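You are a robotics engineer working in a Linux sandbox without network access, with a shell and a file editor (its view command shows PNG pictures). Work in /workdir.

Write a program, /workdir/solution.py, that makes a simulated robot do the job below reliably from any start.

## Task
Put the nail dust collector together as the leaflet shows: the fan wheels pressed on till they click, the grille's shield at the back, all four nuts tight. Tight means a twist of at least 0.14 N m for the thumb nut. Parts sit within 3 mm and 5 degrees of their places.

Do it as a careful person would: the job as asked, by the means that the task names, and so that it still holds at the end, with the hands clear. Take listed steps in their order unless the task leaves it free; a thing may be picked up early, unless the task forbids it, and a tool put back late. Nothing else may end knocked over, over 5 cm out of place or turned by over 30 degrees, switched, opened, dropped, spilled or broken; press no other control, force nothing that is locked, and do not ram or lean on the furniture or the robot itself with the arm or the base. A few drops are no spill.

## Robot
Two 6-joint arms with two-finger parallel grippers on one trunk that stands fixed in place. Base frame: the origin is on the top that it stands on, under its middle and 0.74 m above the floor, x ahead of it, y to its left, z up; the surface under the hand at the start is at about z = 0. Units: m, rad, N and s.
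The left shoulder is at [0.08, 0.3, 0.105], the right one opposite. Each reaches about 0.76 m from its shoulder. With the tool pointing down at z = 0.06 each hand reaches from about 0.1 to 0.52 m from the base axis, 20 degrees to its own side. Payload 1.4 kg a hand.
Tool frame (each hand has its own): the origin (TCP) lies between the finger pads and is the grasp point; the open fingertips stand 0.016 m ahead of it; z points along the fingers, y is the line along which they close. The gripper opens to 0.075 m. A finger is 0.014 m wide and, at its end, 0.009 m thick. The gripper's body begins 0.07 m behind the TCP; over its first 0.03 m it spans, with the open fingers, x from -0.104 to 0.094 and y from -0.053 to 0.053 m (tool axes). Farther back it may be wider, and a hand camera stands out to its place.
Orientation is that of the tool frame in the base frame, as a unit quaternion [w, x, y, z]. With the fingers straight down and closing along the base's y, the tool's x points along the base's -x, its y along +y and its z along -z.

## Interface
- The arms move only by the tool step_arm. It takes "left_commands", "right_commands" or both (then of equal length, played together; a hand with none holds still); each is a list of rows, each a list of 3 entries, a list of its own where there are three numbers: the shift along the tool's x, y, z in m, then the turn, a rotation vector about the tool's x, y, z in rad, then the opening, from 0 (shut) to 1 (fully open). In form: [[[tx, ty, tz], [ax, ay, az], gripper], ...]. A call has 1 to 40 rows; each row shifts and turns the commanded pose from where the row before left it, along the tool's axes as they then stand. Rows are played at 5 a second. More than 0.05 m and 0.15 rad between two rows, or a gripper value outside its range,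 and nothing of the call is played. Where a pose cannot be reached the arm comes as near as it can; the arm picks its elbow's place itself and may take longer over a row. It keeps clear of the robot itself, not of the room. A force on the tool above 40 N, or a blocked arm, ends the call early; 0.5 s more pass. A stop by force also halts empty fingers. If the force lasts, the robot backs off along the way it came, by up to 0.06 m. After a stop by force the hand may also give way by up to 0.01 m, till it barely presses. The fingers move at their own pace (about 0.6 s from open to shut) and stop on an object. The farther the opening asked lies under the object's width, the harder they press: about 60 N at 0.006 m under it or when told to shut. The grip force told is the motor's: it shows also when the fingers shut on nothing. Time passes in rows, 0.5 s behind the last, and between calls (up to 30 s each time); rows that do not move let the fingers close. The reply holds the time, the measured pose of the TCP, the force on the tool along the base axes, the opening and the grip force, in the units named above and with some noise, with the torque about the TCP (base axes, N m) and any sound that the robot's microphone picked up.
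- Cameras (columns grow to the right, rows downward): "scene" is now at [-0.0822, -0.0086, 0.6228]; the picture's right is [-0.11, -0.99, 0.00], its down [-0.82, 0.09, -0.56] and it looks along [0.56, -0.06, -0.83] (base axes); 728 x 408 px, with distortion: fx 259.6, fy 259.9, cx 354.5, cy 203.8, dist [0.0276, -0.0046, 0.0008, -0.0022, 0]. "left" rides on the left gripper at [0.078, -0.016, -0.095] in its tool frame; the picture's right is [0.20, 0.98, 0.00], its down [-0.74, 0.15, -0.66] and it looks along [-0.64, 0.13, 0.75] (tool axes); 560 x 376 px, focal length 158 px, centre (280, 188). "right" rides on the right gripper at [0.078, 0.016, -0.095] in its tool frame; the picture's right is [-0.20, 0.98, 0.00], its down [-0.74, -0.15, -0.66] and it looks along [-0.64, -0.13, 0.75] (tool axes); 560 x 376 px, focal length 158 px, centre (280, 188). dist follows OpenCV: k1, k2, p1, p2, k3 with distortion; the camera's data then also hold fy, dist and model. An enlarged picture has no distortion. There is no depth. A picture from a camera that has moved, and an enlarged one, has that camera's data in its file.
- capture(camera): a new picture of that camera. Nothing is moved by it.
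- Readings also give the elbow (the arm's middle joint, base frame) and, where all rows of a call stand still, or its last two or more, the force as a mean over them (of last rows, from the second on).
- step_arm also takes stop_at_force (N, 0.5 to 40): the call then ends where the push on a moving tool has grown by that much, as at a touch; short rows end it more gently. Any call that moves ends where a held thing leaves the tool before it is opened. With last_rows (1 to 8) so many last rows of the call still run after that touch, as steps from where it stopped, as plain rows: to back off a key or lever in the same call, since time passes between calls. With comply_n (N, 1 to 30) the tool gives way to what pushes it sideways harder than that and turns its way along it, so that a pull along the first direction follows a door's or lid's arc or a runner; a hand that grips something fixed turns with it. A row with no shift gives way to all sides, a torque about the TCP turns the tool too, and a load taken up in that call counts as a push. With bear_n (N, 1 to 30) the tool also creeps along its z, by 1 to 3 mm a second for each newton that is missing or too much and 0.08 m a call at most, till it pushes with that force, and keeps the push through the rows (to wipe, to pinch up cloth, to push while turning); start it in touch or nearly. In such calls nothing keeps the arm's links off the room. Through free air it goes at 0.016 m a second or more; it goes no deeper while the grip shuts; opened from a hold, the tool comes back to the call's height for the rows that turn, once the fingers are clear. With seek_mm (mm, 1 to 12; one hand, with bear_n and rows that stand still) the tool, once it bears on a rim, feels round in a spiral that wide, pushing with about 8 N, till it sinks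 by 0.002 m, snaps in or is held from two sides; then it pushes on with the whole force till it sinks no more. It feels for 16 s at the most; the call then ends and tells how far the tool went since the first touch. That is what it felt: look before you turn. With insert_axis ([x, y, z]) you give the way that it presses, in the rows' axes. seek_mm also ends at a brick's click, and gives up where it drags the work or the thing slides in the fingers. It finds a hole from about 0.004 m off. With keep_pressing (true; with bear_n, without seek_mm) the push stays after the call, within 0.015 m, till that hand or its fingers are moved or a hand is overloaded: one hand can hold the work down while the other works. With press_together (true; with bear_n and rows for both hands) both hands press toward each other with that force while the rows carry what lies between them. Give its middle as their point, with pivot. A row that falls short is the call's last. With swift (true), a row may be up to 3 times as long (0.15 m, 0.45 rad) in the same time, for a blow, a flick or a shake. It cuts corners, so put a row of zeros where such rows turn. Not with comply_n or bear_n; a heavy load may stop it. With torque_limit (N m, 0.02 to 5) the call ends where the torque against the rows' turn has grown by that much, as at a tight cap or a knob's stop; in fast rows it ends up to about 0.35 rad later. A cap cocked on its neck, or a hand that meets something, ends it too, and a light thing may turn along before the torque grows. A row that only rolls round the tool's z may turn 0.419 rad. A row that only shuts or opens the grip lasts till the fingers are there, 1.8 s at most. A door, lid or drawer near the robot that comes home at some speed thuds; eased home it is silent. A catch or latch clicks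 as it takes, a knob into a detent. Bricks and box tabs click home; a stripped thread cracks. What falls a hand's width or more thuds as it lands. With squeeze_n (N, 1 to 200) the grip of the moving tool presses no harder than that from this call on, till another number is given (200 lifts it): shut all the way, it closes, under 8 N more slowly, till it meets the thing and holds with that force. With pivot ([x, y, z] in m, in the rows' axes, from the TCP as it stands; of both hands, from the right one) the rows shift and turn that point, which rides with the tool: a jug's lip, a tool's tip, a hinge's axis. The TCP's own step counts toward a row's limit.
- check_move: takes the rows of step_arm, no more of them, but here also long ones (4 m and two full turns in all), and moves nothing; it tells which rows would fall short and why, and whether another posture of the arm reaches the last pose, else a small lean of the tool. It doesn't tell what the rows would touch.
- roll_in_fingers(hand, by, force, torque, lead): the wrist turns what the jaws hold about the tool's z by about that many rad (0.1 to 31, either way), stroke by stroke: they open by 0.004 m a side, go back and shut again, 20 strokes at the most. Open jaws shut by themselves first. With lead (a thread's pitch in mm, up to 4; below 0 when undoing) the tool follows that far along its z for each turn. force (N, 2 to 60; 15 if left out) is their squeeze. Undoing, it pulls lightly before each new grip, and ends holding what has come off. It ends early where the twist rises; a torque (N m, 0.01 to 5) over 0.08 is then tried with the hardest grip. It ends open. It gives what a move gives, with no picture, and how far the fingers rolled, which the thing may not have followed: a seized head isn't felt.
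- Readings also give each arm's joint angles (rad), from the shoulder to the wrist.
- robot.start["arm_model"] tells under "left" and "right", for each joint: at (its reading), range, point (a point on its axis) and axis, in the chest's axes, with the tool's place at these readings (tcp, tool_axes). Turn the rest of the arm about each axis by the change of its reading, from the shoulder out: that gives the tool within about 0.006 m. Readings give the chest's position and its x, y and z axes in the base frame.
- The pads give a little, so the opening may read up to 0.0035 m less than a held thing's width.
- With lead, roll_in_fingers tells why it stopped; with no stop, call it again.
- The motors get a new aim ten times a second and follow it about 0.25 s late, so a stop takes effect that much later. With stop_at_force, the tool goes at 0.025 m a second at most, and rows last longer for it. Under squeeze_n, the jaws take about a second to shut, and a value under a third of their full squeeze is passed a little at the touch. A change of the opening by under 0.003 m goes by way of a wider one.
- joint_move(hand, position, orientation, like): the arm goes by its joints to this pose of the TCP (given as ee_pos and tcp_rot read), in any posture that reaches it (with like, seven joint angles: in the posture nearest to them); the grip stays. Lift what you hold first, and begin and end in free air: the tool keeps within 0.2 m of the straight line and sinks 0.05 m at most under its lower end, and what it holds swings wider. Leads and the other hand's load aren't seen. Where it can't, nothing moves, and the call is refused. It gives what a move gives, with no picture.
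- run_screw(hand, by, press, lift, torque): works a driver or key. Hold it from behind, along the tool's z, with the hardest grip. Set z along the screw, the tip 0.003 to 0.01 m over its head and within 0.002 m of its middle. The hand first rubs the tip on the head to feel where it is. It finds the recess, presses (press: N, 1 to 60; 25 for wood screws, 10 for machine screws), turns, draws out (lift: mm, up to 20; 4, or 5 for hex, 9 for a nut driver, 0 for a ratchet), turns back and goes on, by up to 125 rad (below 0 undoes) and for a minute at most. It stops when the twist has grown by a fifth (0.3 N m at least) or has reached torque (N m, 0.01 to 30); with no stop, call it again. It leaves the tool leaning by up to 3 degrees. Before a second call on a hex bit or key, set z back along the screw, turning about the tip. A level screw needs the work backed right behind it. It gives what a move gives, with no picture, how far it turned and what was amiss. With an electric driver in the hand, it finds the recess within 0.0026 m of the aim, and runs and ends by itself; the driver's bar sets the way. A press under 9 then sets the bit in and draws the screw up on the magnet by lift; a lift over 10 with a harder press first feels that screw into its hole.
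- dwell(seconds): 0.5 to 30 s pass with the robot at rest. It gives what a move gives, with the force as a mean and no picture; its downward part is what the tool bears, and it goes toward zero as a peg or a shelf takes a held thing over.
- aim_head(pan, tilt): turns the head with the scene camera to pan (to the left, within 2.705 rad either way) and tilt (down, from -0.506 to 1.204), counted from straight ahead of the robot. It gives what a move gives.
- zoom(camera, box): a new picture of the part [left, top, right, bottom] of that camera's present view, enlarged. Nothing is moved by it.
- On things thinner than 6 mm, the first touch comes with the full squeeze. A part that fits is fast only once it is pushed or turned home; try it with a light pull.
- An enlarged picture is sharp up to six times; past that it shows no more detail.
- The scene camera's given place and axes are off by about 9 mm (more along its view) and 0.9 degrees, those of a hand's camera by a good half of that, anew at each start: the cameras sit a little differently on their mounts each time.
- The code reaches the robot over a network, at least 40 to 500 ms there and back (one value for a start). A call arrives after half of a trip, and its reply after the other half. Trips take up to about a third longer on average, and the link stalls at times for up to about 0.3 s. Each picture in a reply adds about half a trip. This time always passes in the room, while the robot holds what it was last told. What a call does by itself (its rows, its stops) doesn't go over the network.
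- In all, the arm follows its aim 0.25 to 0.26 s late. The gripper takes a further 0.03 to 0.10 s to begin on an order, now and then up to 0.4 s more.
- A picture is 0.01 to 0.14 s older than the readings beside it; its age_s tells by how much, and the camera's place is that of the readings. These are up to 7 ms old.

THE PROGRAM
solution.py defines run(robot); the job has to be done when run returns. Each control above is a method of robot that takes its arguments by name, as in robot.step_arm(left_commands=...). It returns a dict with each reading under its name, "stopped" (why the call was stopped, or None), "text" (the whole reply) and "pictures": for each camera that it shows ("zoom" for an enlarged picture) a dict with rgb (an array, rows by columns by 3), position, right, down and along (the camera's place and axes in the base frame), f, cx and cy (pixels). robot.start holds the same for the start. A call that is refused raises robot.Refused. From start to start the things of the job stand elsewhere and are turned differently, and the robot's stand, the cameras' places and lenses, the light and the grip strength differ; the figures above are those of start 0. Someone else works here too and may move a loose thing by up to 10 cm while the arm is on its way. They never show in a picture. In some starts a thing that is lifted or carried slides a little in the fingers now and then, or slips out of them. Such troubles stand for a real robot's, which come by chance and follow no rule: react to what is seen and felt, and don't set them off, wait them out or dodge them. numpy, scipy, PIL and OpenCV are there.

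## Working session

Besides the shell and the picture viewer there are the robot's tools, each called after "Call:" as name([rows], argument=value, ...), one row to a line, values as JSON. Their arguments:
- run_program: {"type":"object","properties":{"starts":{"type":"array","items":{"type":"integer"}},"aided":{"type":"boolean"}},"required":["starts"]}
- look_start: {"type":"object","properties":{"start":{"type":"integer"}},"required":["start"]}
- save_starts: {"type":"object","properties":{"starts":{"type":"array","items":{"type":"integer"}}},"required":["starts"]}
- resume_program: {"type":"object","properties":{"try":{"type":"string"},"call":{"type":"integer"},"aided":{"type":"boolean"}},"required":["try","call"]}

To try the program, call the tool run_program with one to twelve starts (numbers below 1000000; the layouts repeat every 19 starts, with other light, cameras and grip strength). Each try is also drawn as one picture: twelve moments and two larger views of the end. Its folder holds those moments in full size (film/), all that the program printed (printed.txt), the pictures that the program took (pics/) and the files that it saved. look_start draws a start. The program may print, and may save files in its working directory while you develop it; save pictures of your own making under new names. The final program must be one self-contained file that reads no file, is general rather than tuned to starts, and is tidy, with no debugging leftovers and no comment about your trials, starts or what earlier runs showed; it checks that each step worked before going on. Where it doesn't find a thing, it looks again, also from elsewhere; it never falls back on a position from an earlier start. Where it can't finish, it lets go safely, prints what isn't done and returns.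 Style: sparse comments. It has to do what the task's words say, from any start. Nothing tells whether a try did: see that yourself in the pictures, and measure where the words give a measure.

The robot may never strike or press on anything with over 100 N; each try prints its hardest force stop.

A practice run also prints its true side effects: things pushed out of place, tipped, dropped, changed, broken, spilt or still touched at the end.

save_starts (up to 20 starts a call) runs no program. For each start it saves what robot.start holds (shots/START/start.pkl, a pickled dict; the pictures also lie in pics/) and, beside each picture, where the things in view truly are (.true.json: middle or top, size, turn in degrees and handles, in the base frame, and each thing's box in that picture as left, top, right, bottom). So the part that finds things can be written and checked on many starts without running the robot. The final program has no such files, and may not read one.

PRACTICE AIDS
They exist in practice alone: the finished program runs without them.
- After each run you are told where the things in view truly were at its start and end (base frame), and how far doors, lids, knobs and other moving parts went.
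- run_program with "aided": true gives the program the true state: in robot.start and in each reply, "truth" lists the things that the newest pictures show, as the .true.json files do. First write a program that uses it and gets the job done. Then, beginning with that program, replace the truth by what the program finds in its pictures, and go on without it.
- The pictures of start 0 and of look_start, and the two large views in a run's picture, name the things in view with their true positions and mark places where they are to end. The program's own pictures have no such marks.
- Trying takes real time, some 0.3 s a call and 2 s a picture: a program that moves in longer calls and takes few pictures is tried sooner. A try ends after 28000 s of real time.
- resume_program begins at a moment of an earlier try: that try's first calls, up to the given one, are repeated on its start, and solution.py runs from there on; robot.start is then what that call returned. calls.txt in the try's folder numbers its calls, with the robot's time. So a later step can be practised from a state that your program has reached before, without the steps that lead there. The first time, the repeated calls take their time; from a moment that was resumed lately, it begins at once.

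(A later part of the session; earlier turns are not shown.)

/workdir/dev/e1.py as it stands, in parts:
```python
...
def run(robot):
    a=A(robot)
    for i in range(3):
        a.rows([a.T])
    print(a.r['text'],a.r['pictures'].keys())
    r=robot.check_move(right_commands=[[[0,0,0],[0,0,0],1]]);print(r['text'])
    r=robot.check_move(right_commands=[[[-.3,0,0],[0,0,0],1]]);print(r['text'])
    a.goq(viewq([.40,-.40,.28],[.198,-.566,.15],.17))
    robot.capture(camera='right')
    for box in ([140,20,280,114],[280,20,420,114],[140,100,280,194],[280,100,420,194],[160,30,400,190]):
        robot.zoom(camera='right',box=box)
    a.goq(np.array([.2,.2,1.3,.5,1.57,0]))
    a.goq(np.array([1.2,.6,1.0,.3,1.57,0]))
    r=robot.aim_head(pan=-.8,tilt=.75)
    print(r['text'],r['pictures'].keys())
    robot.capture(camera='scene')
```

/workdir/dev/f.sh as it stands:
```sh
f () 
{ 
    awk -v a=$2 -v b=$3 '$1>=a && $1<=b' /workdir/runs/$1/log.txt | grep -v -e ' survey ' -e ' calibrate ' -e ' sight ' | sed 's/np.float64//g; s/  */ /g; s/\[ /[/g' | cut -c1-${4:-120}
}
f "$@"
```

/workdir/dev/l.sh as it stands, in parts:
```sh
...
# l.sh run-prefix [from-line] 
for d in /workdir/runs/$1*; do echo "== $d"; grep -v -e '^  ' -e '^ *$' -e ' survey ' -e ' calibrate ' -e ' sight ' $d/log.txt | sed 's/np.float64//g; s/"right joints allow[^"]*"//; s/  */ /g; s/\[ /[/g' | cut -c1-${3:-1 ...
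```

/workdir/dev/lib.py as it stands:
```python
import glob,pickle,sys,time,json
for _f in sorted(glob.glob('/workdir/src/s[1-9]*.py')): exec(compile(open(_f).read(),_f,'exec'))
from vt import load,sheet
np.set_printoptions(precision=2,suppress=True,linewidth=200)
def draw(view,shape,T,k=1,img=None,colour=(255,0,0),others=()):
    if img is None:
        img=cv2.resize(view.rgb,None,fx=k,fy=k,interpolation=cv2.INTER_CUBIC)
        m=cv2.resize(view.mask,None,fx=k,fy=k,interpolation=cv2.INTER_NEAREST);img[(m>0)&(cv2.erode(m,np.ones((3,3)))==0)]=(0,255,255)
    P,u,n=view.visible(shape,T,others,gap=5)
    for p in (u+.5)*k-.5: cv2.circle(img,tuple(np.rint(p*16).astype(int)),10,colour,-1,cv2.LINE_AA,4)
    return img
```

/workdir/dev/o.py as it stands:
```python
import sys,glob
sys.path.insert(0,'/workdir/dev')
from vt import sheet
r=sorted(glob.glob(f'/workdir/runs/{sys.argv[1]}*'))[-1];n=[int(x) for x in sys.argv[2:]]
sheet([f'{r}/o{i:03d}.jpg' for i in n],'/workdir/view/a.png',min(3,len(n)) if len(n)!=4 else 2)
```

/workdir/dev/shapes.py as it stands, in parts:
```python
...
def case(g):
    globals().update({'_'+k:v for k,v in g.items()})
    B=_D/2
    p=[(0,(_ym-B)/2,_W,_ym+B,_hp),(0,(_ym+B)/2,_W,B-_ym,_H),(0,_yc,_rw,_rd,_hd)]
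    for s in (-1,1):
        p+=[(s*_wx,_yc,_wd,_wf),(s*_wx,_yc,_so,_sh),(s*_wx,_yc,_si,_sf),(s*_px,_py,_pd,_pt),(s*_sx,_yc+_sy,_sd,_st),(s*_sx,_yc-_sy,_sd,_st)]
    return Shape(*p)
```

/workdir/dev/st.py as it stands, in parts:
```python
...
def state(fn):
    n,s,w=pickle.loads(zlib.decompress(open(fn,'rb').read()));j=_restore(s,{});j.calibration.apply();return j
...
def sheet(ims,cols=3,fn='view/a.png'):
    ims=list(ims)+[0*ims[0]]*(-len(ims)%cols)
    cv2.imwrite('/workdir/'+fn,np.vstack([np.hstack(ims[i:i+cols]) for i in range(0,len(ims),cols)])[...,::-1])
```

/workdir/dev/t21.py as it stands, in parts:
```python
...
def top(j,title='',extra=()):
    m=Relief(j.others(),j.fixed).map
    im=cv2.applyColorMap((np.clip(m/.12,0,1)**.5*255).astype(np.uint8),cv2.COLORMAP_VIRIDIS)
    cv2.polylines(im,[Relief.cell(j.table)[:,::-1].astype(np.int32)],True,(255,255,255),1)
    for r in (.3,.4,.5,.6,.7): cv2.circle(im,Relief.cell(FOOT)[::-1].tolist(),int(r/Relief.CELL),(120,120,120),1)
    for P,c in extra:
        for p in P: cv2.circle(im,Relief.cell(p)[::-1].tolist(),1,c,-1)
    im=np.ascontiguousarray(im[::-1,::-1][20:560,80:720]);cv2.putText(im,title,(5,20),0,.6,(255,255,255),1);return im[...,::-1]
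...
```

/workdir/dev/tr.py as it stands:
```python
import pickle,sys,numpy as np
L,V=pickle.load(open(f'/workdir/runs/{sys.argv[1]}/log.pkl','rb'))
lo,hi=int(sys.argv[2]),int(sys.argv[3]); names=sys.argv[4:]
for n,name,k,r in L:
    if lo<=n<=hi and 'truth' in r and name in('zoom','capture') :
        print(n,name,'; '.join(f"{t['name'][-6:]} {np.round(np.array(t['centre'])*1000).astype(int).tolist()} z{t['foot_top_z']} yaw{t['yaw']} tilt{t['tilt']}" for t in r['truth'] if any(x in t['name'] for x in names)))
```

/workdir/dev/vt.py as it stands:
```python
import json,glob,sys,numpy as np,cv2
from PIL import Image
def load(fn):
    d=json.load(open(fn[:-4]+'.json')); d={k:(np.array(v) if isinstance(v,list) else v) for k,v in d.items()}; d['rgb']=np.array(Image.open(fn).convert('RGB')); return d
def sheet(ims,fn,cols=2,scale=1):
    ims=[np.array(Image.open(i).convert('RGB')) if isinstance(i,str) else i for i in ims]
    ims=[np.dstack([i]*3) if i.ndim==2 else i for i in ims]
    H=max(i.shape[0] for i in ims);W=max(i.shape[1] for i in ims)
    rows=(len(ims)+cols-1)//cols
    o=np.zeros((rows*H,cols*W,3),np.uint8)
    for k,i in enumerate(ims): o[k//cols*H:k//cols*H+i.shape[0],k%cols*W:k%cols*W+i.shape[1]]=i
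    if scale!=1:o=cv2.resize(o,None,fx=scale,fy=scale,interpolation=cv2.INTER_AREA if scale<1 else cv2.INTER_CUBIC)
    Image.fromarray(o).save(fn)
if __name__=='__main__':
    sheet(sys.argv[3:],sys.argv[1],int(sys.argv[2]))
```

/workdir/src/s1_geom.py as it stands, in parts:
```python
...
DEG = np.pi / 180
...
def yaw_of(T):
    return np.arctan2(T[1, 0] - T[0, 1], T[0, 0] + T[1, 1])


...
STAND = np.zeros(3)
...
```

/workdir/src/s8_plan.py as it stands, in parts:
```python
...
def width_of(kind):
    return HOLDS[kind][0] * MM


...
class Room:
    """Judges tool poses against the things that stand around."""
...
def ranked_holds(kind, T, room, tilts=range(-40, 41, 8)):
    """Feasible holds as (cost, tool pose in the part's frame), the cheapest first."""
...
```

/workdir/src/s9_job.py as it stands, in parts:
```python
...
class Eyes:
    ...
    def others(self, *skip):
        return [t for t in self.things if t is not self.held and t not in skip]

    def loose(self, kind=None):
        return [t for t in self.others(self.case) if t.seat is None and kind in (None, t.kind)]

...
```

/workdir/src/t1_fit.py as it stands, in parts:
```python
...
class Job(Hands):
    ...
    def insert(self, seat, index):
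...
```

```bash
cd /workdir; grep -e stow -e 'case place' -e fetch -e bring -e CHECKPOINT -e 'survey nut' runs/039_start18/log.txt | sed 's/np.float64//g; s/  */ /g; s/\[ /[/g' | awk '$1<760' | grep -v 'fetch motor' | cut -c1-170 | uniq -f2 | head -50; python3 dev/tr.py 039_start18 1 4 nut case | head -1;  python3 dev/tr.py 039_start18 690 720 nut case | head -1; cat dev/t21.py
```

```text
9 7s survey nut [((0.43), 106.0, -69.0), ((0.35), 434.0, -104.0), ((0.33), 395.0, -60.0), ((0.19), 377.0, -148.0)] 
38 70s survey nut [((0.41), 107.0, -59.0), ((0.38), 435.0, -94.0), ((0.32), 396.0, -50.0), ((0.19), 379.0, -138.0)] 
38 70s case place 0.33 55 133 ['motor', 'motor', 'nut'] 0.4 
39 70s stow motor 5.2 [234.4 -39.7] [314. -208.5] 
58 110s stow motor 5.4 [342.7 -78. ] [156.1 139.6] 
73 134s stow nut 5.1 [396.4 -50.1] [496.4 -125.4] 
96 164s survey nut [((0.34), 493.0, -124.0), ((0.33), 107.0, -59.0), ((0.33), 435.0, -94.0), ((0.2), 380.0, -138.0)] 
96 164s case place 0.33 55 133 [] 0.4 
133 239s survey nut [((0.53), 379.0, -145.0), ((0.46), 493.0, -130.0), ((0.42), 436.0, -100.0), ((0.38), 108.0, -67.0)] 
133 239s CHECKPOINT 0 
161 285s survey nut [((0.53), 379.0, -145.0), ((0.45), 493.0, -130.0), ((0.4), 435.0, -100.0), ((0.38), 108.0, -67.0)] 
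185 331s CHECKPOINT 1 
215 375s survey nut [((0.54), 379.0, -145.0), ((0.46), 493.0, -130.0), ((0.4), 435.0, -100.0), ((0.39), 108.0, -67.0)] 
243 426s survey nut [((0.53), 379.0, -145.0), ((0.47), 493.0, -130.0), ((0.4), 436.0, -100.0), ((0.39), 108.0, -67.0)] 
271 478s survey nut [((0.53), 379.0, -145.0), ((0.46), 493.0, -130.0), ((0.41), 436.0, -100.0), ((0.37), 108.0, -67.0)] 
301 533s survey nut [((0.53), 379.0, -145.0), ((0.45), 493.0, -130.0), ((0.38), 435.0, -100.0), ((0.38), 108.0, -67.0)] 
329 584s survey nut [((0.53), 379.0, -145.0), ((0.46), 493.0, -130.0), ((0.38), 108.0, -67.0), ((0.37), 435.0, -100.0)] 
367 671s CHECKPOINT 2 
367 671s fetch wheel [247.4 -237.9] [(0.1), (0.1), (0.1)] 
399 720s CHECKPOINT 3 
407 720s fetch wheel [149.6 -164.2] [(0.7), (0.7), (0.7)] 
444 781s survey nut [((0.54), 379.0, -145.0), ((0.45), 493.0, -130.0), ((0.4), 435.0, -100.0), ((0.39), 108.0, -67.0)] 
452 781s fetch wheel [151. -163.] [(0.3), (0.2), (0.7)] 
486 847s CHECKPOINT 4 
486 847s bring guard inf [((2.0), None)] [-0. 0.1 -0. ] 
495 868s fetch guard [524.4 -508.6] [(1.0), (1.9), (2.2)] 
548 953s CHECKPOINT 5 
548 953s bring filter 5.0 [((1.4), None)] [-0.1 0.1 -0. ] 
557 973s fetch filter [504.2 -334. ] [(0.0), (1.0), (2.0)] 
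590 1018s CHECKPOINT 6 
590 1018s bring filter inf [((2.2), None)] [-0.2 0. -0. ] 
599 1042s fetch filter [510.5 -490.2] [(0.3), (0.3), (1.3)] 
602 1052s fetch filter [518. -494.1] [(0.3), (0.8), (1.3)] 
652 1126s CHECKPOINT 7 
652 1126s fetch grille [366.1 -391.5] [(0.7), (1.3), (2.6)] 
660 1140s fetch grille [363. -381.7] [(0.7), (1.3), (2.6)] 
700 1205s CHECKPOINT 8 
700 1205s bring nut inf [((0.9), None)] [-0. -0.1 -0. ] 
721 1265s survey nut [((0.5), 379.0, -145.0), ((0.44), 493.0, -130.0), ((0.44), 436.0, -100.0), ((0.42), 108.0, -67.0)] 
721 1265s bring nut inf [((0.9), None)] [-0. -0.1 -0. ] 
742 1331s survey nut [((0.53), 379.0, -145.0), ((0.46), 493.0, -130.0), ((0.43), 436.0, -100.0), ((0.4), 108.0, -67.0)] 
742 1331s bring nut inf [((0.9), None)] [-0. -0.1 -0. ] 
3 capture r case [475, -272, 41] z[0.0, 0.081] yaw136.0 tilt0; mb nut [435, -96, 8] z[0.0, 0.017] yaw-134.0 tilt0; mb nut [377, -140, 8] z[0.0, 0.017] yaw65.0 tilt0; mb nut [395, -52, 8] z[0.0, 0.017] yaw-142.0 tilt0; mb nut [105, -63, 8] z[0.0, 0.017] yaw100.0 tilt0
692 zoom r case [254, -33, 41] z[0.0, 0.081] yaw133.0 tilt0; mb nut [435, -96, 8] z[0.0, 0.017] yaw-134.0 tilt0; mb nut [377, -140, 8] z[0.0, 0.017] yaw65.0 tilt0; mb nut [493, -125, 8] z[0.0, 0.017] yaw-141.0 tilt0; mb nut [105, -63, 8] z[0.0, 0.017] yaw100.0 tilt0
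import os,sys; os.chdir('/workdir'); sys.path.insert(0,'dev')
from st import *
sheet0=sheet
def top(j,title='',extra=()):
    m=Relief(j.others(),j.fixed).map
    im=cv2.applyColorMap((np.clip(m/.12,0,1)**.5*255).astype(np.uint8),cv2.COLORMAP_VIRIDIS)
    cv2.polylines(im,[Relief.cell(j.table)[:,::-1].astype(np.int32)],True,(255,255,255),1)
    for r in (.3,.4,.5,.6,.7): cv2.circle(im,Relief.cell(FOOT)[::-1].tolist(),int(r/Relief.CELL),(120,120,120),1)
    for P,c in extra:
        for p in P: cv2.circle(im,Relief.cell(p)[::-1].tolist(),1,c,-1)
    im=np.ascontiguousarray(im[::-1,::-1][20:560,80:720]);cv2.putText(im,title,(5,20),0,.6,(255,255,255),1);return im[...,::-1]
if __name__=='__main__':
    ims=[]
    for f in sys.argv[1:]:
        j=state(sorted(glob.glob(f'runs/{f}/state*.z'),key=lambda x:int(x.split('state')[1][:-2]))[-1]);ims.append(top(j,f))
        print(f,STAND,[(t.kind,(t.T[:2,3]/MM).round().tolist(),round(yaw_of(t.T)/DEG)) for t in j.loose()+[j.leaflet]])
    sheet(ims,min(3,len(ims)))
```

```bash
cd /workdir; cat dev/st.py; ls runs/039_start18/*.z; sed -n 700,712p runs/039_start18/calls.txt | cut -c1-200; cat dev/dry.sh; cat dev/hook.py
```

```text
from lib import *
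import zlib
for _f in sorted(glob.glob('/workdir/src/t[1-9]*.py')): exec(compile(open(_f).read(),_f,'exec'))
_h=open('/workdir/dev/hook.py').read();exec(_h[_h.index('def _restore'):_h.index('def run')])
MMDEG=np.repeat([MM,DEG],3)
def note(*a,**k): pass
def state(fn):
    n,s,w=pickle.loads(zlib.decompress(open(fn,'rb').read()));j=_restore(s,{});j.calibration.apply();return j
def replay(run,k):
    log,views=pickle.load(open(run+'/log.pkl','rb'));_,n,T,f,c,seen,gap,mount=[v for v in views if v[0]==k][0]
    calls=[l[0] for l in log if l[1] in('zoom','capture')];fns=sorted(glob.glob(run+'/pics/*.png'),key=lambda x:int(x.split('/')[-1].split('_')[0]))[-len(calls):]
    fn=fns[max(i for i,c in enumerate(calls) if c<=n)]
    v=View(load(fn));v.T=T
    for side in (-1, 1):
        v.cover(move(inv(mount), np.array([(x, side * (gap / MM / 2 + y), z) for z, xs, ys in ((18, (-9, 9), (0, 5)), (-20, (-45, 14), (0, 10)), (-66, (-70, 17), (0, 27))) for x in xs for y in ys]) * MM))
    return v,seen,[l for l in log if l[0]<=n and 'right_ee_pos' in l[3]][-1][3]

def truth(run,k,name):
    log,views=pickle.load(open(run+'/log.pkl','rb'));n=[v for v in views if v[0]==k][0][1]
    r=[l for l in log if l[0]<=n and l[1] in('zoom','capture')][-1][3]
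    return [t for t in r['truth'] if t['name'].endswith(name)]
def overlay(v,shape,T,others=(),gamma=1):
    im=np.clip((v.rgb/np.percentile(v.rgb,99.5))**gamma*255,0,255).astype(np.uint8)
    if T is not None:
        for p in v.visible(shape,T,others,5)[1]: cv2.circle(im,tuple(np.rint(p*16).astype(int)),9,(255,0,0),-1,cv2.LINE_AA,4)
    return im
def sheet(ims,cols=3,fn='view/a.png'):
    ims=list(ims)+[0*ims[0]]*(-len(ims)%cols)
    cv2.imwrite('/workdir/'+fn,np.vstack([np.hstack(ims[i:i+cols]) for i in range(0,len(ims),cols)])[...,::-1])
runs/039_start18/state133.z
runs/039_start18/state185.z
runs/039_start18/state367.z
runs/039_start18/state399.z
runs/039_start18/state486.z
runs/039_start18/state548.z
runs/039_start18/state590.z
runs/039_start18/state652.z
runs/039_start18/state700.z
700 1205.2 s zoom
701 1223.7 s step_arm
702 1224.9 s step_arm
703 1225.2 s zoom
704 1226.9 s step_arm
705 1228.5 s step_arm
706 1230.9 s step_arm
707 1232.0 s step_arm
708 1233.6 s step_arm
709 1233.8 s zoom
710 1253.2 s step_arm
711 1254.8 s step_arm
712 1255.7 s joint_move
export OMP_NUM_THREADS=1 OPENBLAS_NUM_THREADS=1; cd /workdir
a=(); b=(); i=0; for x in "$@"; do if (( i++ % 2 )); then b+=($x); else a+=($x); fi; done
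(python3 dev/dry.py ${a[@]} > /tmp/d1 2>&1 &  python3 dev/dry.py ${b[@]} > /tmp/d2 2>&1; wait); cat /tmp/d1 /tmp/d2 | sed 's/ None //'


import pickle as _pickle, time as _time, base64 as _b64, zlib as _zlib, traceback as _tb
np.set_printoptions(precision=1, suppress=True, linewidth=200)
MMDEG = np.repeat([MM, DEG], 3)
class Logged:
    def __init__(s, robot, n=0):
        s._r = robot; s.start = robot.start; s.Refused = robot.Refused; s.n = n; s.clock = 0; s.log = []
    def __getattr__(s, name):
        f = getattr(s._r, name)
        def g(**k):
            s.n += 1
            if s.clock > DEV.get('limit', 3400): raise KeyboardInterrupt
            r = f(**k); s.clock = r.get('clock', s.clock)
            s.log.append((s.n, name, k, {a: b for a, b in r.items() if a != 'pictures'}))
            if r.get('stopped'): note('STOPPED', name, r['stopped'])
            for line in r['text'].split('\n'):
                if 'thud' in line or 'crack' in line: note('HEARD', line)
            return r
        return g
_L = None
_file = open('log.txt', 'w')
_count = [0]
def note(*a, pic=None):
    tag = ''
    if pic:
        view, shape, T = pic; im = view.rgb.copy(); _count[0] += 1
        im[(view.mask > 0) & (cv2.erode(view.mask, np.ones((3, 3))) == 0)] = (0, 255, 255)
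        try:
            for p in view.visible(shape, T, (), 5)[1]: cv2.circle(im, tuple(np.rint(p * 16).astype(int)), 9, (255, 0, 0), -1, cv2.LINE_AA, 4)
        except Exception: pass
        tag = f'#{_count[0]}'; cv2.imwrite(f'o{_count[0]:03d}.jpg', im[..., ::-1], [cv2.IMWRITE_JPEG_QUALITY, 90])
        if DEV.get('views', 1): _views.append((_count[0], _L.n, view.T, view.f, view.centre, T, _job and _job.arm.gap, _job and _job.arm.mount))
    print(f'{_L.n} {_L.clock:.0f}s', *a, tag, file=_file, flush=True)
_views = []
_job = None
def checkpoint(job):
    robot = job.robot; job.robot = job.arm.robot = None; reply = job.arm.reply; job.arm.reply = {k: v for k, v in reply.items() if k != 'pictures'}
    def plain(o, seen):
        if isinstance(o, (Eyes, Arm, Calibration, Thing)):
            if id(o) in seen: return ('@ref', seen[id(o)])
            seen[id(o)] = len(seen); k = seen[id(o)]
            return ('@obj', type(o).__name__, k, {a: plain(b, seen) for a, b in o.__dict__.items() if a != 'shape'})
        if isinstance(o, list): return [plain(x, seen) for x in o]
        if isinstance(o, dict): return {a: plain(b, seen) for a, b in o.items()}
        return o
    whole = {k: (v if k != 'rgb' else v * 0) for k, v in robot.start['pictures']['right'].items()}
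    open(f'state{_L.n}.z', 'wb').write(_zlib.compress(_pickle.dumps((_L.n, plain(job, {}), whole)), 9))
    job.robot = job.arm.robot = robot
    note('CHECKPOINT', len(job.seated))
    if 13 - len(job.todo()) >= DEV.get('until', 99): raise KeyboardInterrupt
def _restore(o, seen):
    if isinstance(o, tuple) and o and isinstance(o[0], str) and o[0] == '@ref': return seen[o[1]]
    if isinstance(o, tuple) and o and isinstance(o[0], str) and o[0] == '@obj':
        x = seen[o[2]] = object.__new__(globals()[o[1]])
        for a, b in o[3].items(): setattr(x, a, _restore(b, seen))
        if o[1] == 'Thing': x.shape = SHAPES[x.kind]
        return x
    if isinstance(o, list): return [_restore(x, seen) for x in o]
    if isinstance(o, dict): return {a: _restore(b, seen) for a, b in o.items()}
    return o
def run(robot):
    global _L, _job
    t = _time.time(); _L = Logged(robot)
    if DEV.get('state'):
        _L.n, state, whole = _pickle.loads(_zlib.decompress(_b64.b64decode(DEV['state'])))
        _L.start = dict(robot.start, pictures={'right': whole})
        _job = _restore(state, {}); _job.robot = _job.arm.robot = _L; _job.calibration.apply()
        _job.arm.heard = ''
        if not hasattr(_job, 'troubles'): _job.troubles, _job.random, _job.source = 0, np.random.default_rng(0), None
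        if not hasattr(_job, 'ready'):
            _job.ready = True
            for x in _job.things: x.fast = x.seat is not None; x.turned = 0.
    else:
        _job = Job(_L)
    try: (experiment if 'experiment' in globals() else Job.work)(_job)
    except KeyboardInterrupt: pass
    except Exception:
        note(_tb.format_exc()); print(_tb.format_exc()[-300:])
    finally:
        _pickle.dump((_L.log, _views), open('log.pkl', 'wb')); note('real', round(_time.time() - t), 'cpu', round(_time.process_time()))
```

```bash
cd /workdir; cat > dev/t24.py <<'E'
import os,sys; os.chdir('/workdir'); sys.path.insert(0,'dev')
from st import *
j=state('runs/039_start18/state700.z')
nut=min(j.loose('nut'),key=lambda t:np.hypot(*t.T[:2,3]))
print(nut.T[:2,3],STAND,j.case.T[:2,3],yaw_of(j.case.T)/DEG)
for name,things in (('with case',j.others(nut)),('no case',j.loose()[:0])):
    room=Room(things,j.fixed,width_of('nut')+.022)
    h=ranked_holds('nut',nut.T,room)
    print(name,len(h),[(round(c,1),round(yaw_of(nut.T@G)/DEG),round(np.degrees(np.arcsin(G[2,0])))) for c,G in h[:14]])
L,V=pickle.load(open('runs/039_start18/log.pkl','rb'))
for n,name,k,r in L:
    if name=='check_move' and n<130: print(n,r['text'][:300].replace('\n',' '))
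from t21 import top
sheet([top(j)[150:,:400]],1)
E
python3 dev/t24.py; bash dev/f.sh 039_start18 700 712 200
```

```text
[ 0.11 -0.07] [ 0.02 -0.   -0.01] [ 0.26 -0.03] 133.5610742542378
with case 0 []
no case 16 [(np.float64(4.8), 45, 16), (np.float64(5.1), 45, 24), (np.float64(5.1), 30, 24), (np.float64(5.2), -15, 24), (np.float64(5.2), -30, 24), (np.float64(5.7), -15, 16), (np.float64(5.7), -45, 24), (np.float64(5.7), -30, 16), (np.float64(5.9), 15, 24), (np.float64(5.9), 0, 24), (np.float64(6.2), -45, 16), (np.float64(6.5), 60, 24), (np.float64(7.2), 150, -40), (np.float64(7.2), 135, -40)]
39 every row is in reach
56 right hand would fall short: row 8, 9, 10 (row 8: the arm would meet the other arm; short by 0.008 m and 0.017 rad; no clear posture reaches the last pose from here; it does with the tool turned by [0.0, 0.262, 0.017] rad about the base axes)
57 right hand would fall short: row 8, 9, 10 (row 8: the arm would meet the other arm; short by 0.008 m and 0.017 rad; no clear posture reaches the last pose from here; it does with the tool turned by [0.0, 0.262, 0.017] rad about the base axes)
58 every row is in reach
73 every row is in reach
700 1205s measure grille 0.7 [0.8 -0.7 0.1 0.9 -0.2 0.1] #128
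700 1205s seated grille 0.7 [0.8 -0.7 0.1 0.9 -0.2 0.1] 
700 1205s CHECKPOINT 8 
700 1205s bring nut inf [((0.9), None)] [-0. -0.1 -0. ] 
703 1225s measure nut 0.73 [1.1 1.1 4.3 0.5 -0.9 0.2] #129
705 1228s pressed [-6.7 -24. -21.5] 
706 1231s dragged [-22.1 -55.8 -0. ] [-14.1 -37.8 -0. ] 
709 1234s measure nut 0.66 [13.4 39. 4.1 5.9 -2.3 6.4] #130
709 1234s bring nut inf [((0.9), None)] [-0. -0.1 -0. ] 
709 1234s TROUBLE no way leads there 
```

View /workdir/view/a.png

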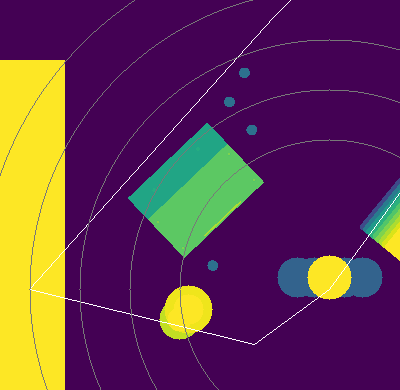

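```bash
cd /workdir; bash dev/f.sh 039_start15 835 935 150 | cut -c1-140; python3 dev/tr.py 039_start15 850 894 nut | cut -c1-260 | awk 'NR%2==1'
```

```text
837 1520s STOPPED step_arm stopped in row 5 (right hand): the held thing left the tool; the commanded pose is now the measured one 
837 1520s stroke 40.0 False 0.2 [0. 0.] [-7.7 -4.9 1.1 0.7 -2.1 -3.7] 
842 1527s measure nut 0.3 [1.9 -2. -0.6 -0.4 -2. -0.9] #147
845 1533s STOPPED step_arm stopped in row 5 (right hand): the held thing left the tool; the commanded pose is now the measured one 
845 1533s stroke 40.4 False 0.0 [0. 0.] [-6.3 -4. 1.7 0.7 -1.8 1.1] 
850 1539s measure nut 0.28 [1.4 -1.6 -1.3 -0.8 -0.6 -0.2] #148
853 1544s STOPPED step_arm stopped in row 3 (right hand): the torque grew by the amount asked; the commanded pose is now the measured one 
853 1544s stroke 40.5 True 8.0 [0. 0.] [-4.9 0.4 -0.6 0.1 -1.5 2.2] 
859 1552s measure nut 0.33 [1.8 -2.1 -1.6 -0.6 -2.1 -0.9] #149
862 1560s STOPPED step_arm stopped in row 17 (right hand): the held thing left the tool; the commanded pose is now the measured one 
862 1560s wring stopped in row 17 (r [-8.2 -3.8 1. 0.8 -2.3 15.1] 
862 1560s stroke 40.8 False 0.3 [0. 0.] [-5.7 -0.1 0.2 -0.1 -1.2 0.8] 
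866 1565s measure nut 0.26 [2.6 -3.2 -2.5 -1.6 -1.2 -0.4] #150
868 1569s stroke 40.8 False 0.1 [0. 0.] [-4.3 1.6 1.4 -0.7 -1.5 -0.9] 
875 1579s measure nut 0.25 [1.7 -1.4 -3.9 -3. 0.6 1.6] #151
878 1585s STOPPED step_arm stopped in row 3 (right hand): the held thing left the tool; the commanded pose is now the measured one 
878 1585s stroke 41.0 False 0.0 [0. 0.] [-3.6 0. 1.6 -0.2 -1.1 0.2] 
882 1589s measure nut 0.27 [1.7 -2.8 -4.8 -3. -0.9 0.6] #152
885 1595s STOPPED step_arm stopped in row 4 (right hand): the held thing left the tool; the commanded pose is now the measured one 
885 1595s stroke 41.4 False 0.1 [0. 0.] [-3.7 -2.6 1.4 0.6 -1.1 -1.5] 
890 1600s measure nut 0.27 [3. -4.2 -2.6 -1.9 -1.3 -0.4] #153
892 1604s stroke 41.4 False 0.1 [0. 0.] [-4. 4.3 0.8 -1.1 -1.1 -1.1] 
893 1605s TROUBLE the nut is not on its stud 
905 1616s measure case 0.66 [-6.6 2. 1.2 0.3 0.2 0.6] #154
905 1616s fetch nut [428.1 -196.2] [(2.0), (2.0), (2.2)] 
908 1629s measure nut 0.63 [-0.3 1.9 4. 0.5 -0.4 0.4] #155
911 1633s at grasp nut 0.9 [0.4 0.3 -0.2 -0.1 -0.2 -0.3] [0.3 -0.6 -0.7 0.7 0.5 0.6] 
912 1634s grip 20.7 57.1 [0.9 -0. 1.2 -0. 0.1 -0. ] 
914 1636s held 1 0.76 [0. -0.3 1.2 -0.2 0.6 0. ] #156
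914 1636s turn 2.0 
918 1642s measure grille 0.66 [1.7 -2.7 4.5 -0.4 -0.7 0.2] #157
919 1642s held 0.4 0.62 [-0.9 -0.2 1.2 0.7 0.5 0.3] #158
919 1642s stud 0.05 [1.4 3.3] #159
926 1656s settled 0.7 
927 1658s dipped [-0. 0. 15.7 0.1 -0.1 -0. ] [-5.6, -3.2, 8.0] 
928 1663s stirred [-0.1 0.5 15.7 0.2 0.2 -0.1] [0.2, 0.5, 10.3] 
933 1672s settled 0.42 
934 1674s dipped [0.6 0.3 12.2 -0. 0.1 0.1] [-1.2, -0.6, 6.0] 
935 1679s stirred [0.9 0.2 12.2 0.2 0.4 0.1] [-2.1, 0.4, 7.9] 
850 zoom mb nut [430, -192, 8] z[0.0, 0.017] yaw-53.0 tilt0; mb nut [300, -135, 78] z[0.07, 0.086] yaw-36.0 tilt0; mb nut [402, -65, 8] z[0.0, 0.017] yaw76.0 tilt0; mb nut [340, -75, 78] z[0.07, 0.086] yaw160.0 tilt0
866 zoom mb nut [430, -192, 8] z[0.0, 0.017] yaw-53.0 tilt0; mb nut [302, -136, 78] z[0.07, 0.086] yaw-37.0 tilt0; mb nut [402, -65, 8] z[0.0, 0.017] yaw76.0 tilt0; mb nut [341, -76, 78] z[0.07, 0.086] yaw160.0 tilt0
882 zoom mb nut [430, -192, 8] z[0.0, 0.017] yaw-53.0 tilt0; mb nut [302, -137, 78] z[0.07, 0.086] yaw-35.0 tilt0; mb nut [402, -65, 8] z[0.0, 0.017] yaw76.0 tilt0; mb nut [341, -77, 78] z[0.07, 0.086] yaw160.0 tilt0
```

```bash
cd /workdir; bash dev/f.sh 039_start15 735 837 150 | cut -c1-130; python3 dev/o.py 039_start15 141 143 145 146 147 149
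```

```text
738 1312s measure nut 0.4 [0.6 -0.2 -0. -0. -0.2 -0.2] #134
741 1323s stroke 11.6 False 18.9 [0.6 0. ] [-14. 1.7 -0.2 -0.7 -3.6 0.6] 
746 1331s measure nut 0.35 [0. -0.2 -0. 0.1 -0.1 -0.1] #135
749 1341s stroke 15.5 False 18.8 [0. 0.] [-14.5 1.6 0.6 -0.6 -3.8 1.1] 
754 1349s measure nut 0.4 [0.5 -0.7 0.9 -0.1 -0.2 -0.1] #136
756 1354s STOPPED step_arm stopped in row 1 (right hand): the held thing left the tool; the commanded pose is now the measured one
756 1354s stroke 15.5 False 0.0 [0.3 -0. ] [-8.9 5.3 -0.2 -1.3 -2.1 -0.5] 
761 1360s measure nut 0.35 [-0.9 0.4 -1.4 -1.8 1.7 2. ] #137
764 1370s stroke 19.4 False 20.6 [-0.2 -0.4] [-10.3 2.1 0.5 -0.7 -2.9 1.2] 
769 1378s measure nut 0.41 [0.4 0.7 -0.1 0.1 -0. -0.1] #138
772 1389s stroke 23.2 False 20.8 [0.2 0.8] [-11.7 1.8 0.7 -0.4 -3.2 1.2] 
777 1397s measure nut 0.4 [0.2 -0.5 -0.1 0.2 -1.5 -0.8] #139
780 1408s stroke 27.1 False 19.2 [0.2 -0.6] [-13.4 2.1 0.7 -0.7 -3.7 1.3] 
785 1416s measure nut 0.4 [0.6 0.4 0. 0.1 -0.2 -0.2] #140
788 1426s stroke 31.0 False 20.9 [0.4 0.6] [-10.9 1.9 0.6 -0.9 -3.2 1.2] 
793 1434s measure nut 0.43 [0.7 -0.8 1.4 0.5 -1.5 -1.3] #141
796 1445s stroke 34.9 False 20.2 [0.1 0. ] [-12. 1.9 -1. -1.3 -3.2 1.2] 
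801 1453s measure nut 0.39 [0.4 -0.2 0.2 -0. -0.2 -0.2] #142
804 1469s STOPPED step_arm stopped in row 31 (right hand): the held thing left the tool; the commanded pose is now the measured on
804 1469s stroke 38.8 False 0.1 [0.4 0.1] [-25.1 1. 2. -0.9 -6.7 -1.2] 
810 1479s measure nut 0.38 [1.1 0.7 1.2 1. -1.6 -1.6] #143
813 1484s STOPPED step_arm stopped in row 4 (right hand): the held thing left the tool; the commanded pose is now the measured one
813 1484s stroke 39.1 False 0.0 [-0. 1.5] [-7.7 -1.3 -0.1 0.2 -2.4 2.5] 
819 1492s measure nut 0.35 [-0.4 -0.3 -0.6 -0.2 0.1 0.2] #144
822 1496s STOPPED step_arm stopped in row 3 (right hand): the torque grew by the amount asked; the commanded pose is now the measu
822 1496s stroke 39.2 True 20.8 [0. 0.] [0.8 1.7 -1.3 -0.5 0.2 -2.4] 
827 1502s measure nut 0.41 [0.4 -1.6 1.7 0.2 -1.4 -0.6] #145
830 1510s STOPPED step_arm stopped in row 20 (right hand): the held thing left the tool; the commanded pose is now the measured on
830 1510s wring stopped in row 20 (r [-7.3 -4. 0.5 1.2 -2. 17.2] 
830 1510s stroke 39.5 False 0.1 [-0. -0.5] [-8.2 0.5 2.5 0.5 -2.1 1.5] 
834 1514s measure nut 0.33 [2.1 -2.4 0.9 -0. -2. -1.5] #146
837 1520s STOPPED step_arm stopped in row 5 (right hand): the held thing left the tool; the commanded pose is now the measured one
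837 1520s stroke 40.0 False 0.2 [0. 0.] [-7.7 -4.9 1.1 0.7 -2.1 -3.7] 
```

View /workdir/view/a.png

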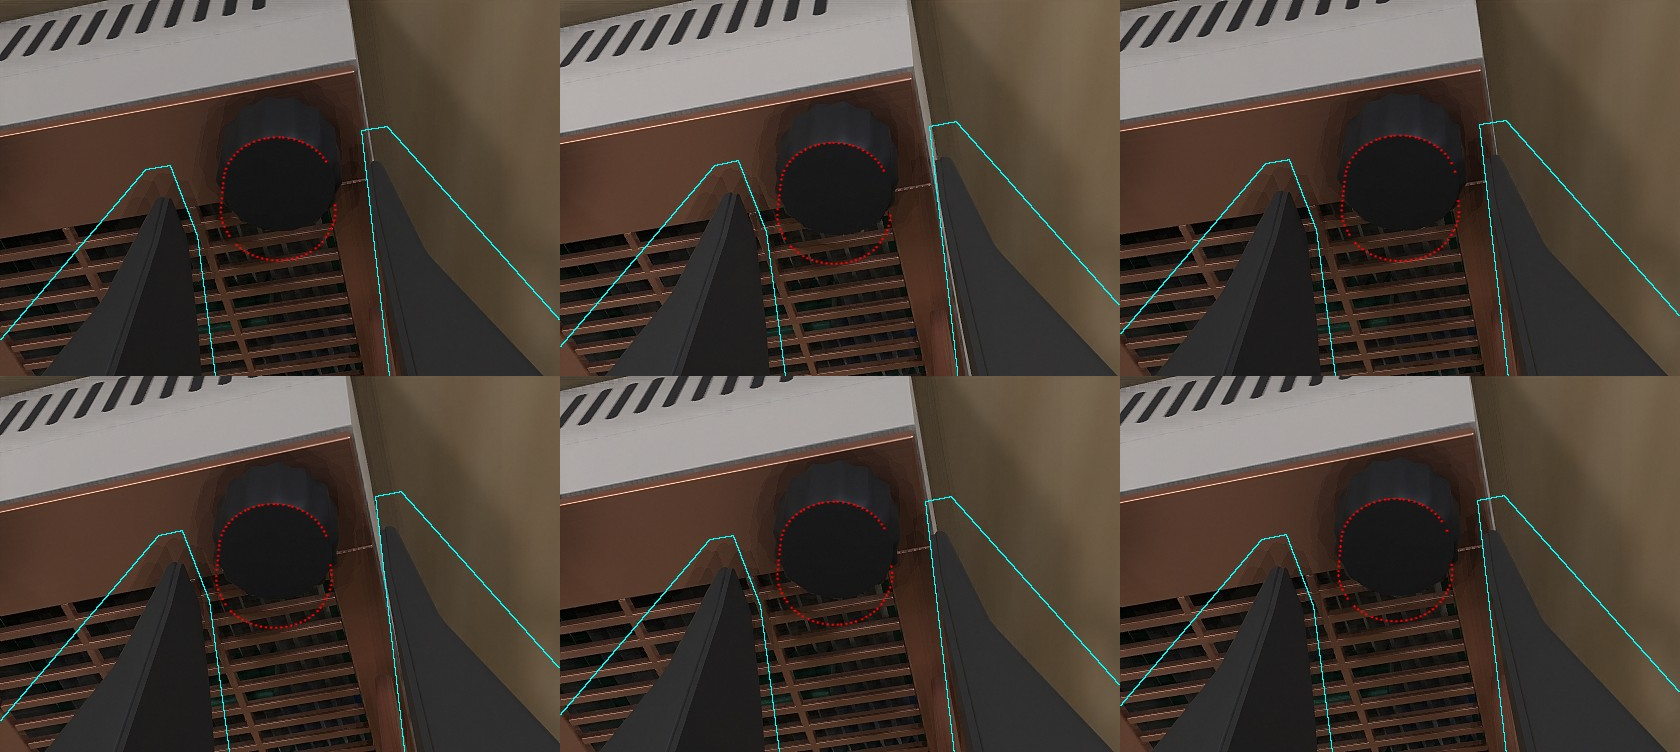

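```bash
cd /workdir; bash dev/f.sh 039_start15 690 735 150 | cut -c1-130; for r in runs/038_* runs/039_*; do awk -v r=$(basename $r | sed 's/_start/ /') '/ stud /{gsub(/[\[\]]/," "); st=$4" "$5" "$6; k=0; s=""} /measure nut/{gsub(/[\[\]]/," "); q=$5; m=$6" "$7} / stroke /{k++; if(k==1) s=q" ("m")"; if(k==2) s=s" "q" ("m")"; qs+=q; n++} / tight /{print r, st, "|", s, "|", k, qs/n; qs=0;n=0}' $r/log.txt; done | cut -c1-90 > /tmp/o; wc -l /tmp/o; sort -k14 -n /tmp/o | awk '{print}' | head -70
```

```text
692 1222s at grasp nut 0.6 [1. 0.4 0.2 -0.1 0.1 0.1] [0.3 -0.7 -0.4 0.4 0.4 0.5] 
693 1224s grip 20.2 57.6 [0.9 -0. 0.5 -0. 0.2 0. ] 
695 1225s held 1 0.61 [-0.7 -0.3 0.8 -0.2 0.4 -0. ] #128
695 1225s turn 2.0 
699 1231s measure grille 0.73 [0. 1.5 5. -0.3 -0.8 1.1] #129
700 1231s held 0.4 0.64 [-0.2 -0.1 0.3 -0.2 0.1 -0.1] #130
700 1231s stud 0.26 [0.2 0. ] #131
705 1242s settled 0.56 
706 1244s dipped [0.7 -1. 10.9 0.1 -0. -0. ] [-1.2, 0.2, 5.2] 
707 1249s stirred [0.5 -0. 10.9 0.4 0.5 0. ] [-0.8, -0.3, 5.5] 
712 1258s settled 0.4 
713 1260s dipped [-1.1 -0.2 5.4 -0.1 1.1 0.3] [-5.7, -3.1, 0.2] 
714 1261s lowered [-0.6 0.1 5.3 0.3 0.5 0.4] [3.0, 3.7, 8.3] 
721 1272s measure nut 0.41 [-0.4 5.3 3.4 2.1 0.4 -0.4] #132
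725 1284s stroke 3.9 False 19.3 [-3.8 6.2] [-14. 1.8 0.5 -0.7 -3.6 0.9] 
730 1293s measure nut 0.33 [0.4 -0.1 -0.5 -0.2 -0.2 -0.1] #133
733 1304s stroke 7.8 False 20.7 [0. 0.] [-12.3 1.9 0.1 -0.8 -3.2 0.6] 
0 /tmp/oawk: fatal: cannot open file `/ stud /{gsub(/[\[\]]/," "); st=$4" "$5" "$6; k=0; s=""} /measure nut/{gsub(/[\[\]]/," "); q=$5; m=$6" "$7} / stroke /{k++; if(k==1) s=q" ("m")"; if(k==2) s=s" "q" ("m")"; qs+=q; n++} / tight /{print r, st, "|", s, "|", k, qs/n; qs=0;n=0}' for reading: No such file or directory
awk: fatal: cannot open file `/ stud /{gsub(/[\[\]]/," "); st=$4" "$5" "$6; k=0; s=""} /measure nut/{gsub(/[\[\]]/," "); q=$5; m=$6" "$7} / stroke /{k++; if(k==1) s=q" ("m")"; if(k==2) s=s" "q" ("m")"; qs+=q; n++} / tight /{print r, st, "|", s, "|", k, qs/n; qs=0;n=0}' for reading: No such file or directory
awk: fatal: cannot open file `/ stud /{gsub(/[\[\]]/," "); st=$4" "$5" "$6; k=0; s=""} /measure nut/{gsub(/[\[\]]/," "); q=$5; m=$6" "$7} / stroke /{k++; if(k==1) s=q" ("m")"; if(k==2) s=s" "q" ("m")"; qs+=q; n++} / tight /{print r, st, "|", s, "|", k, qs/n; qs=0;n=0}' for reading: No such file or directory
awk: fatal: cannot open file `/ stud /{gsub(/[\[\]]/," "); st=$4" "$5" "$6; k=0; s=""} /measure nut/{gsub(/[\[\]]/," "); q=$5; m=$6" "$7} / stroke /{k++; if(k==1) s=q" ("m")"; if(k==2) s=s" "q" ("m")"; qs+=q; n++} / tight /{print r, st, "|", s, "|", k, qs/n; qs=0;n=0}' for reading: No such file or directory
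awk: fatal: cannot open file `/ stud /{gsub(/[\[\]]/," "); st=$4" "$5" "$6; k=0; s=""} /measure nut/{gsub(/[\[\]]/," "); q=$5; m=$6" "$7} / stroke /{k++; if(k==1) s=q" ("m")"; if(k==2) s=s" "q" ("m")"; qs+=q; n++} / tight /{print r, st, "|", s, "|", k, qs/n; qs=0;n=0}' for reading: No such file or directory
awk: fatal: cannot open file `/ stud /{gsub(/[\[\]]/," "); st=$4" "$5" "$6; k=0; s=""} /measure nut/{gsub(/[\[\]]/," "); q=$5; m=$6" "$7} / stroke /{k++; if(k==1) s=q" ("m")"; if(k==2) s=s" "q" ("m")"; qs+=q; n++} / tight /{print r, st, "|", s, "|", k, qs/n; qs=0;n=0}' for reading: No such file or directory
awk: fatal: cannot open file `/ stud /{gsub(/[\[\]]/," "); st=$4" "$5" "$6; k=0; s=""} /measure nut/{gsub(/[\[\]]/," "); q=$5; m=$6" "$7} / stroke /{k++; if(k==1) s=q" ("m")"; if(k==2) s=s" "q" ("m")"; qs+=q; n++} / tight /{print r, st, "|", s, "|", k, qs/n; qs=0;n=0}' for reading: No such file or directory
awk: fatal: cannot open file `/ stud /{gsub(/[\[\]]/," "); st=$4" "$5" "$6; k=0; s=""} /measure nut/{gsub(/[\[\]]/," "); q=$5; m=$6" "$7} / stroke /{k++; if(k==1) s=q" ("m")"; if(k==2) s=s" "q" ("m")"; qs+=q; n++} / tight /{print r, st, "|", s, "|", k, qs/n; qs=0;n=0}' for reading: No such file or directory
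awk: fatal: cannot open file `/ stud /{gsub(/[\[\]]/," "); st=$4" "$5" "$6; k=0; s=""} /measure nut/{gsub(/[\[\]]/," "); q=$5; m=$6" "$7} / stroke /{k++; if(k==1) s=q" ("m")"; if(k==2) s=s" "q" ("m")"; qs+=q; n++} / tight /{print r, st, "|", s, "|", k, qs/n; qs=0;n=0}' for reading: No such file or directory
awk: fatal: cannot open file `/ stud /{gsub(/[\[\]]/," "); st=$4" "$5" "$6; k=0; s=""} /measure nut/{gsub(/[\[\]]/," "); q=$5; m=$6" "$7} / stroke /{k++; if(k==1) s=q" ("m")"; if(k==2) s=s" "q" ("m")"; qs+=q; n++} / tight /{print r, st, "|", s, "|", k, qs/n; qs=0;n=0}' for reading: No such file or directory
awk: fatal: cannot open file `/ stud /{gsub(/[\[\]]/," "); st=$4" "$5" "$6; k=0; s=""} /measure nut/{gsub(/[\[\]]/," "); q=$5; m=$6" "$7} / stroke /{k++; if(k==1) s=q" ("m")"; if(k==2) s=s" "q" ("m")"; qs+=q; n++} / tight /{print r, st, "|", s, "|", k, qs/n; qs=0;n=0}' for reading: No such file or directory
awk: fatal: cannot open file `/ stud /{gsub(/[\[\]]/," "); st=$4" "$5" "$6; k=0; s=""} /measure nut/{gsub(/[\[\]]/," "); q=$5; m=$6" "$7} / stroke /{k++; if(k==1) s=q" ("m")"; if(k==2) s=s" "q" ("m")"; qs+=q; n++} / tight /{print r, st, "|", s, "|", k, qs/n; qs=0;n=0}' for reading: No such file or directory
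awk: fatal: cannot open file `/ stud /{gsub(/[\[\]]/," "); st=$4" "$5" "$6; k=0; s=""} /measure nut/{gsub(/[\[\]]/," "); q=$5; m=$6" "$7} / stroke /{k++; if(k==1) s=q" ("m")"; if(k==2) s=s" "q" ("m")"; qs+=q; n++} / tight /{print r, st, "|", s, "|", k, qs/n; qs=0;n=0}' for reading: No such file or directory
awk: fatal: cannot open file `/ stud /{gsub(/[\[\]]/," "); st=$4" "$5" "$6; k=0; s=""} /measure nut/{gsub(/[\[\]]/," "); q=$5; m=$6" "$7} / stroke /{k++; if(k==1) s=q" ("m")"; if(k==2) s=s" "q" ("m")"; qs+=q; n++} / tight /{print r, st, "|", s, "|", k, qs/n; qs=0;n=0}' for reading: No such file or directory
awk: fatal: cannot open file `/ stud /{gsub(/[\[\]]/," "); st=$4" "$5" "$6; k=0; s=""} /measure nut/{gsub(/[\[\]]/," "); q=$5; m=$6" "$7} / stroke /{k++; if(k==1) s=q" ("m")"; if(k==2) s=s" "q" ("m")"; qs+=q; n++} / tight /{print r, st, "|", s, "|", k, qs/n; qs=0;n=0}' for reading: No such file or directory
awk: fatal: cannot open file `/ stud /{gsub(/[\[\]]/," "); st=$4" "$5" "$6; k=0; s=""} /measure nut/{gsub(/[\[\]]/," "); q=$5; m=$6" "$7} / stroke /{k++; if(k==1) s=q" ("m")"; if(k==2) s=s" "q" ("m")"; qs+=q; n++} / tight /{print r, st, "|", s, "|", k, qs/n; qs=0;n=0}' for reading: No such file or directory
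awk: fatal: cannot open file `/ stud /{gsub(/[\[\]]/," "); st=$4" "$5" "$6; k=0; s=""} /measure nut/{gsub(/[\[\]]/," "); q=$5; m=$6" "$7} / stroke /{k++; if(k==1) s=q" ("m")"; if(k==2) s=s" "q" ("m")"; qs+=q; n++} / tight /{print r, st, "|", s, "|", k, qs/n; qs=0;n=0}' for reading: No such file or directory
awk: fatal: cannot open file `/ stud /{gsub(/[\[\]]/," "); st=$4" "$5" "$6; k=0; s=""} /measure nut/{gsub(/[\[\]]/," "); q=$5; m=$6" "$7} / stroke /{k++; if(k==1) s=q" ("m")"; if(k==2) s=s" "q" ("m")"; qs+=q; n++} / tight /{print r, st, "|", s, "|", k, qs/n; qs=0;n=0}' for reading: No such file or directory
awk: fatal: cannot open file `/ stud /{gsub(/[\[\]]/," "); st=$4" "$5" "$6; k=0; s=""} /measure nut/{gsub(/[\[\]]/," "); q=$5; m=$6" "$7} / stroke /{k++; if(k==1) s=q" ("m")"; if(k==2) s=s" "q" ("m")"; qs+=q; n++} / tight /{print r, st, "|", s, "|", k, qs/n; qs=0;n=0}' for reading: No such file or directory
awk: fatal: cannot open file `/ stud /{gsub(/[\[\]]/," "); st=$4" "$5" "$6; k=0; s=""} /measure nut/{gsub(/[\[\]]/," "); q=$5; m=$6" "$7} / stroke /{k++; if(k==1) s=q" ("m")"; if(k==2) s=s" "q" ("m")"; qs+=q; n++} / tight /{print r, st, "|", s, "|", k, qs/n; qs=0;n=0}' for reading: No such file or directory
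awk: fatal: cannot open file `/ stud /{gsub(/[\[\]]/," "); st=$4" "$5" "$6; k=0; s=""} /measure nut/{gsub(/[\[\]]/," "); q=$5; m=$6" "$7} / stroke /{k++; if(k==1) s=q" ("m")"; if(k==2) s=s" "q" ("m")"; qs+=q; n++} / tight /{print r, st, "|", s, "|", k, qs/n; qs=0;n=0}' for reading: No such file or directory
awk: fatal: cannot open file `/ stud /{gsub(/[\[\]]/," "); st=$4" "$5" "$6; k=0; s=""} /measure nut/{gsub(/[\[\]]/," "); q=$5; m=$6" "$7} / stroke /{k++; if(k==1) s=q" ("m")"; if(k==2) s=s" "q" ("m")"; qs+=q; n++} / tight /{print r, st, "|", s, "|", k, qs/n; qs=0;n=0}' for reading: No such file or directory
awk: fatal: cannot open file `/ stud /{gsub(/[\[\]]/," "); st=$4" "$5" "$6; k=0; s=""} /measure nut/{gsub(/[\[\]]/," "); q=$5; m=$6" "$7} / stroke /{k++; if(k==1) s=q" ("m")"; if(k==2) s=s" "q" ("m")"; qs+=q; n++} / tight /{print r, st, "|", s, "|", k, qs/n; qs=0;n=0}' for reading: No such file or directory
awk: fatal: cannot open file `/ stud /{gsub(/[\[\]]/," "); st=$4" "$5" "$6; k=0; s=""} /measure nut/{gsub(/[\[\]]/," "); q=$5; m=$6" "$7} / stroke /{k++; if(k==1) s=q" ("m")"; if(k==2) s=s" "q" ("m")"; qs+=q; n++} / tight /{print r, st, "|", s, "|", k, qs/n; qs=0;n=0}' for reading: No such file or directory
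```

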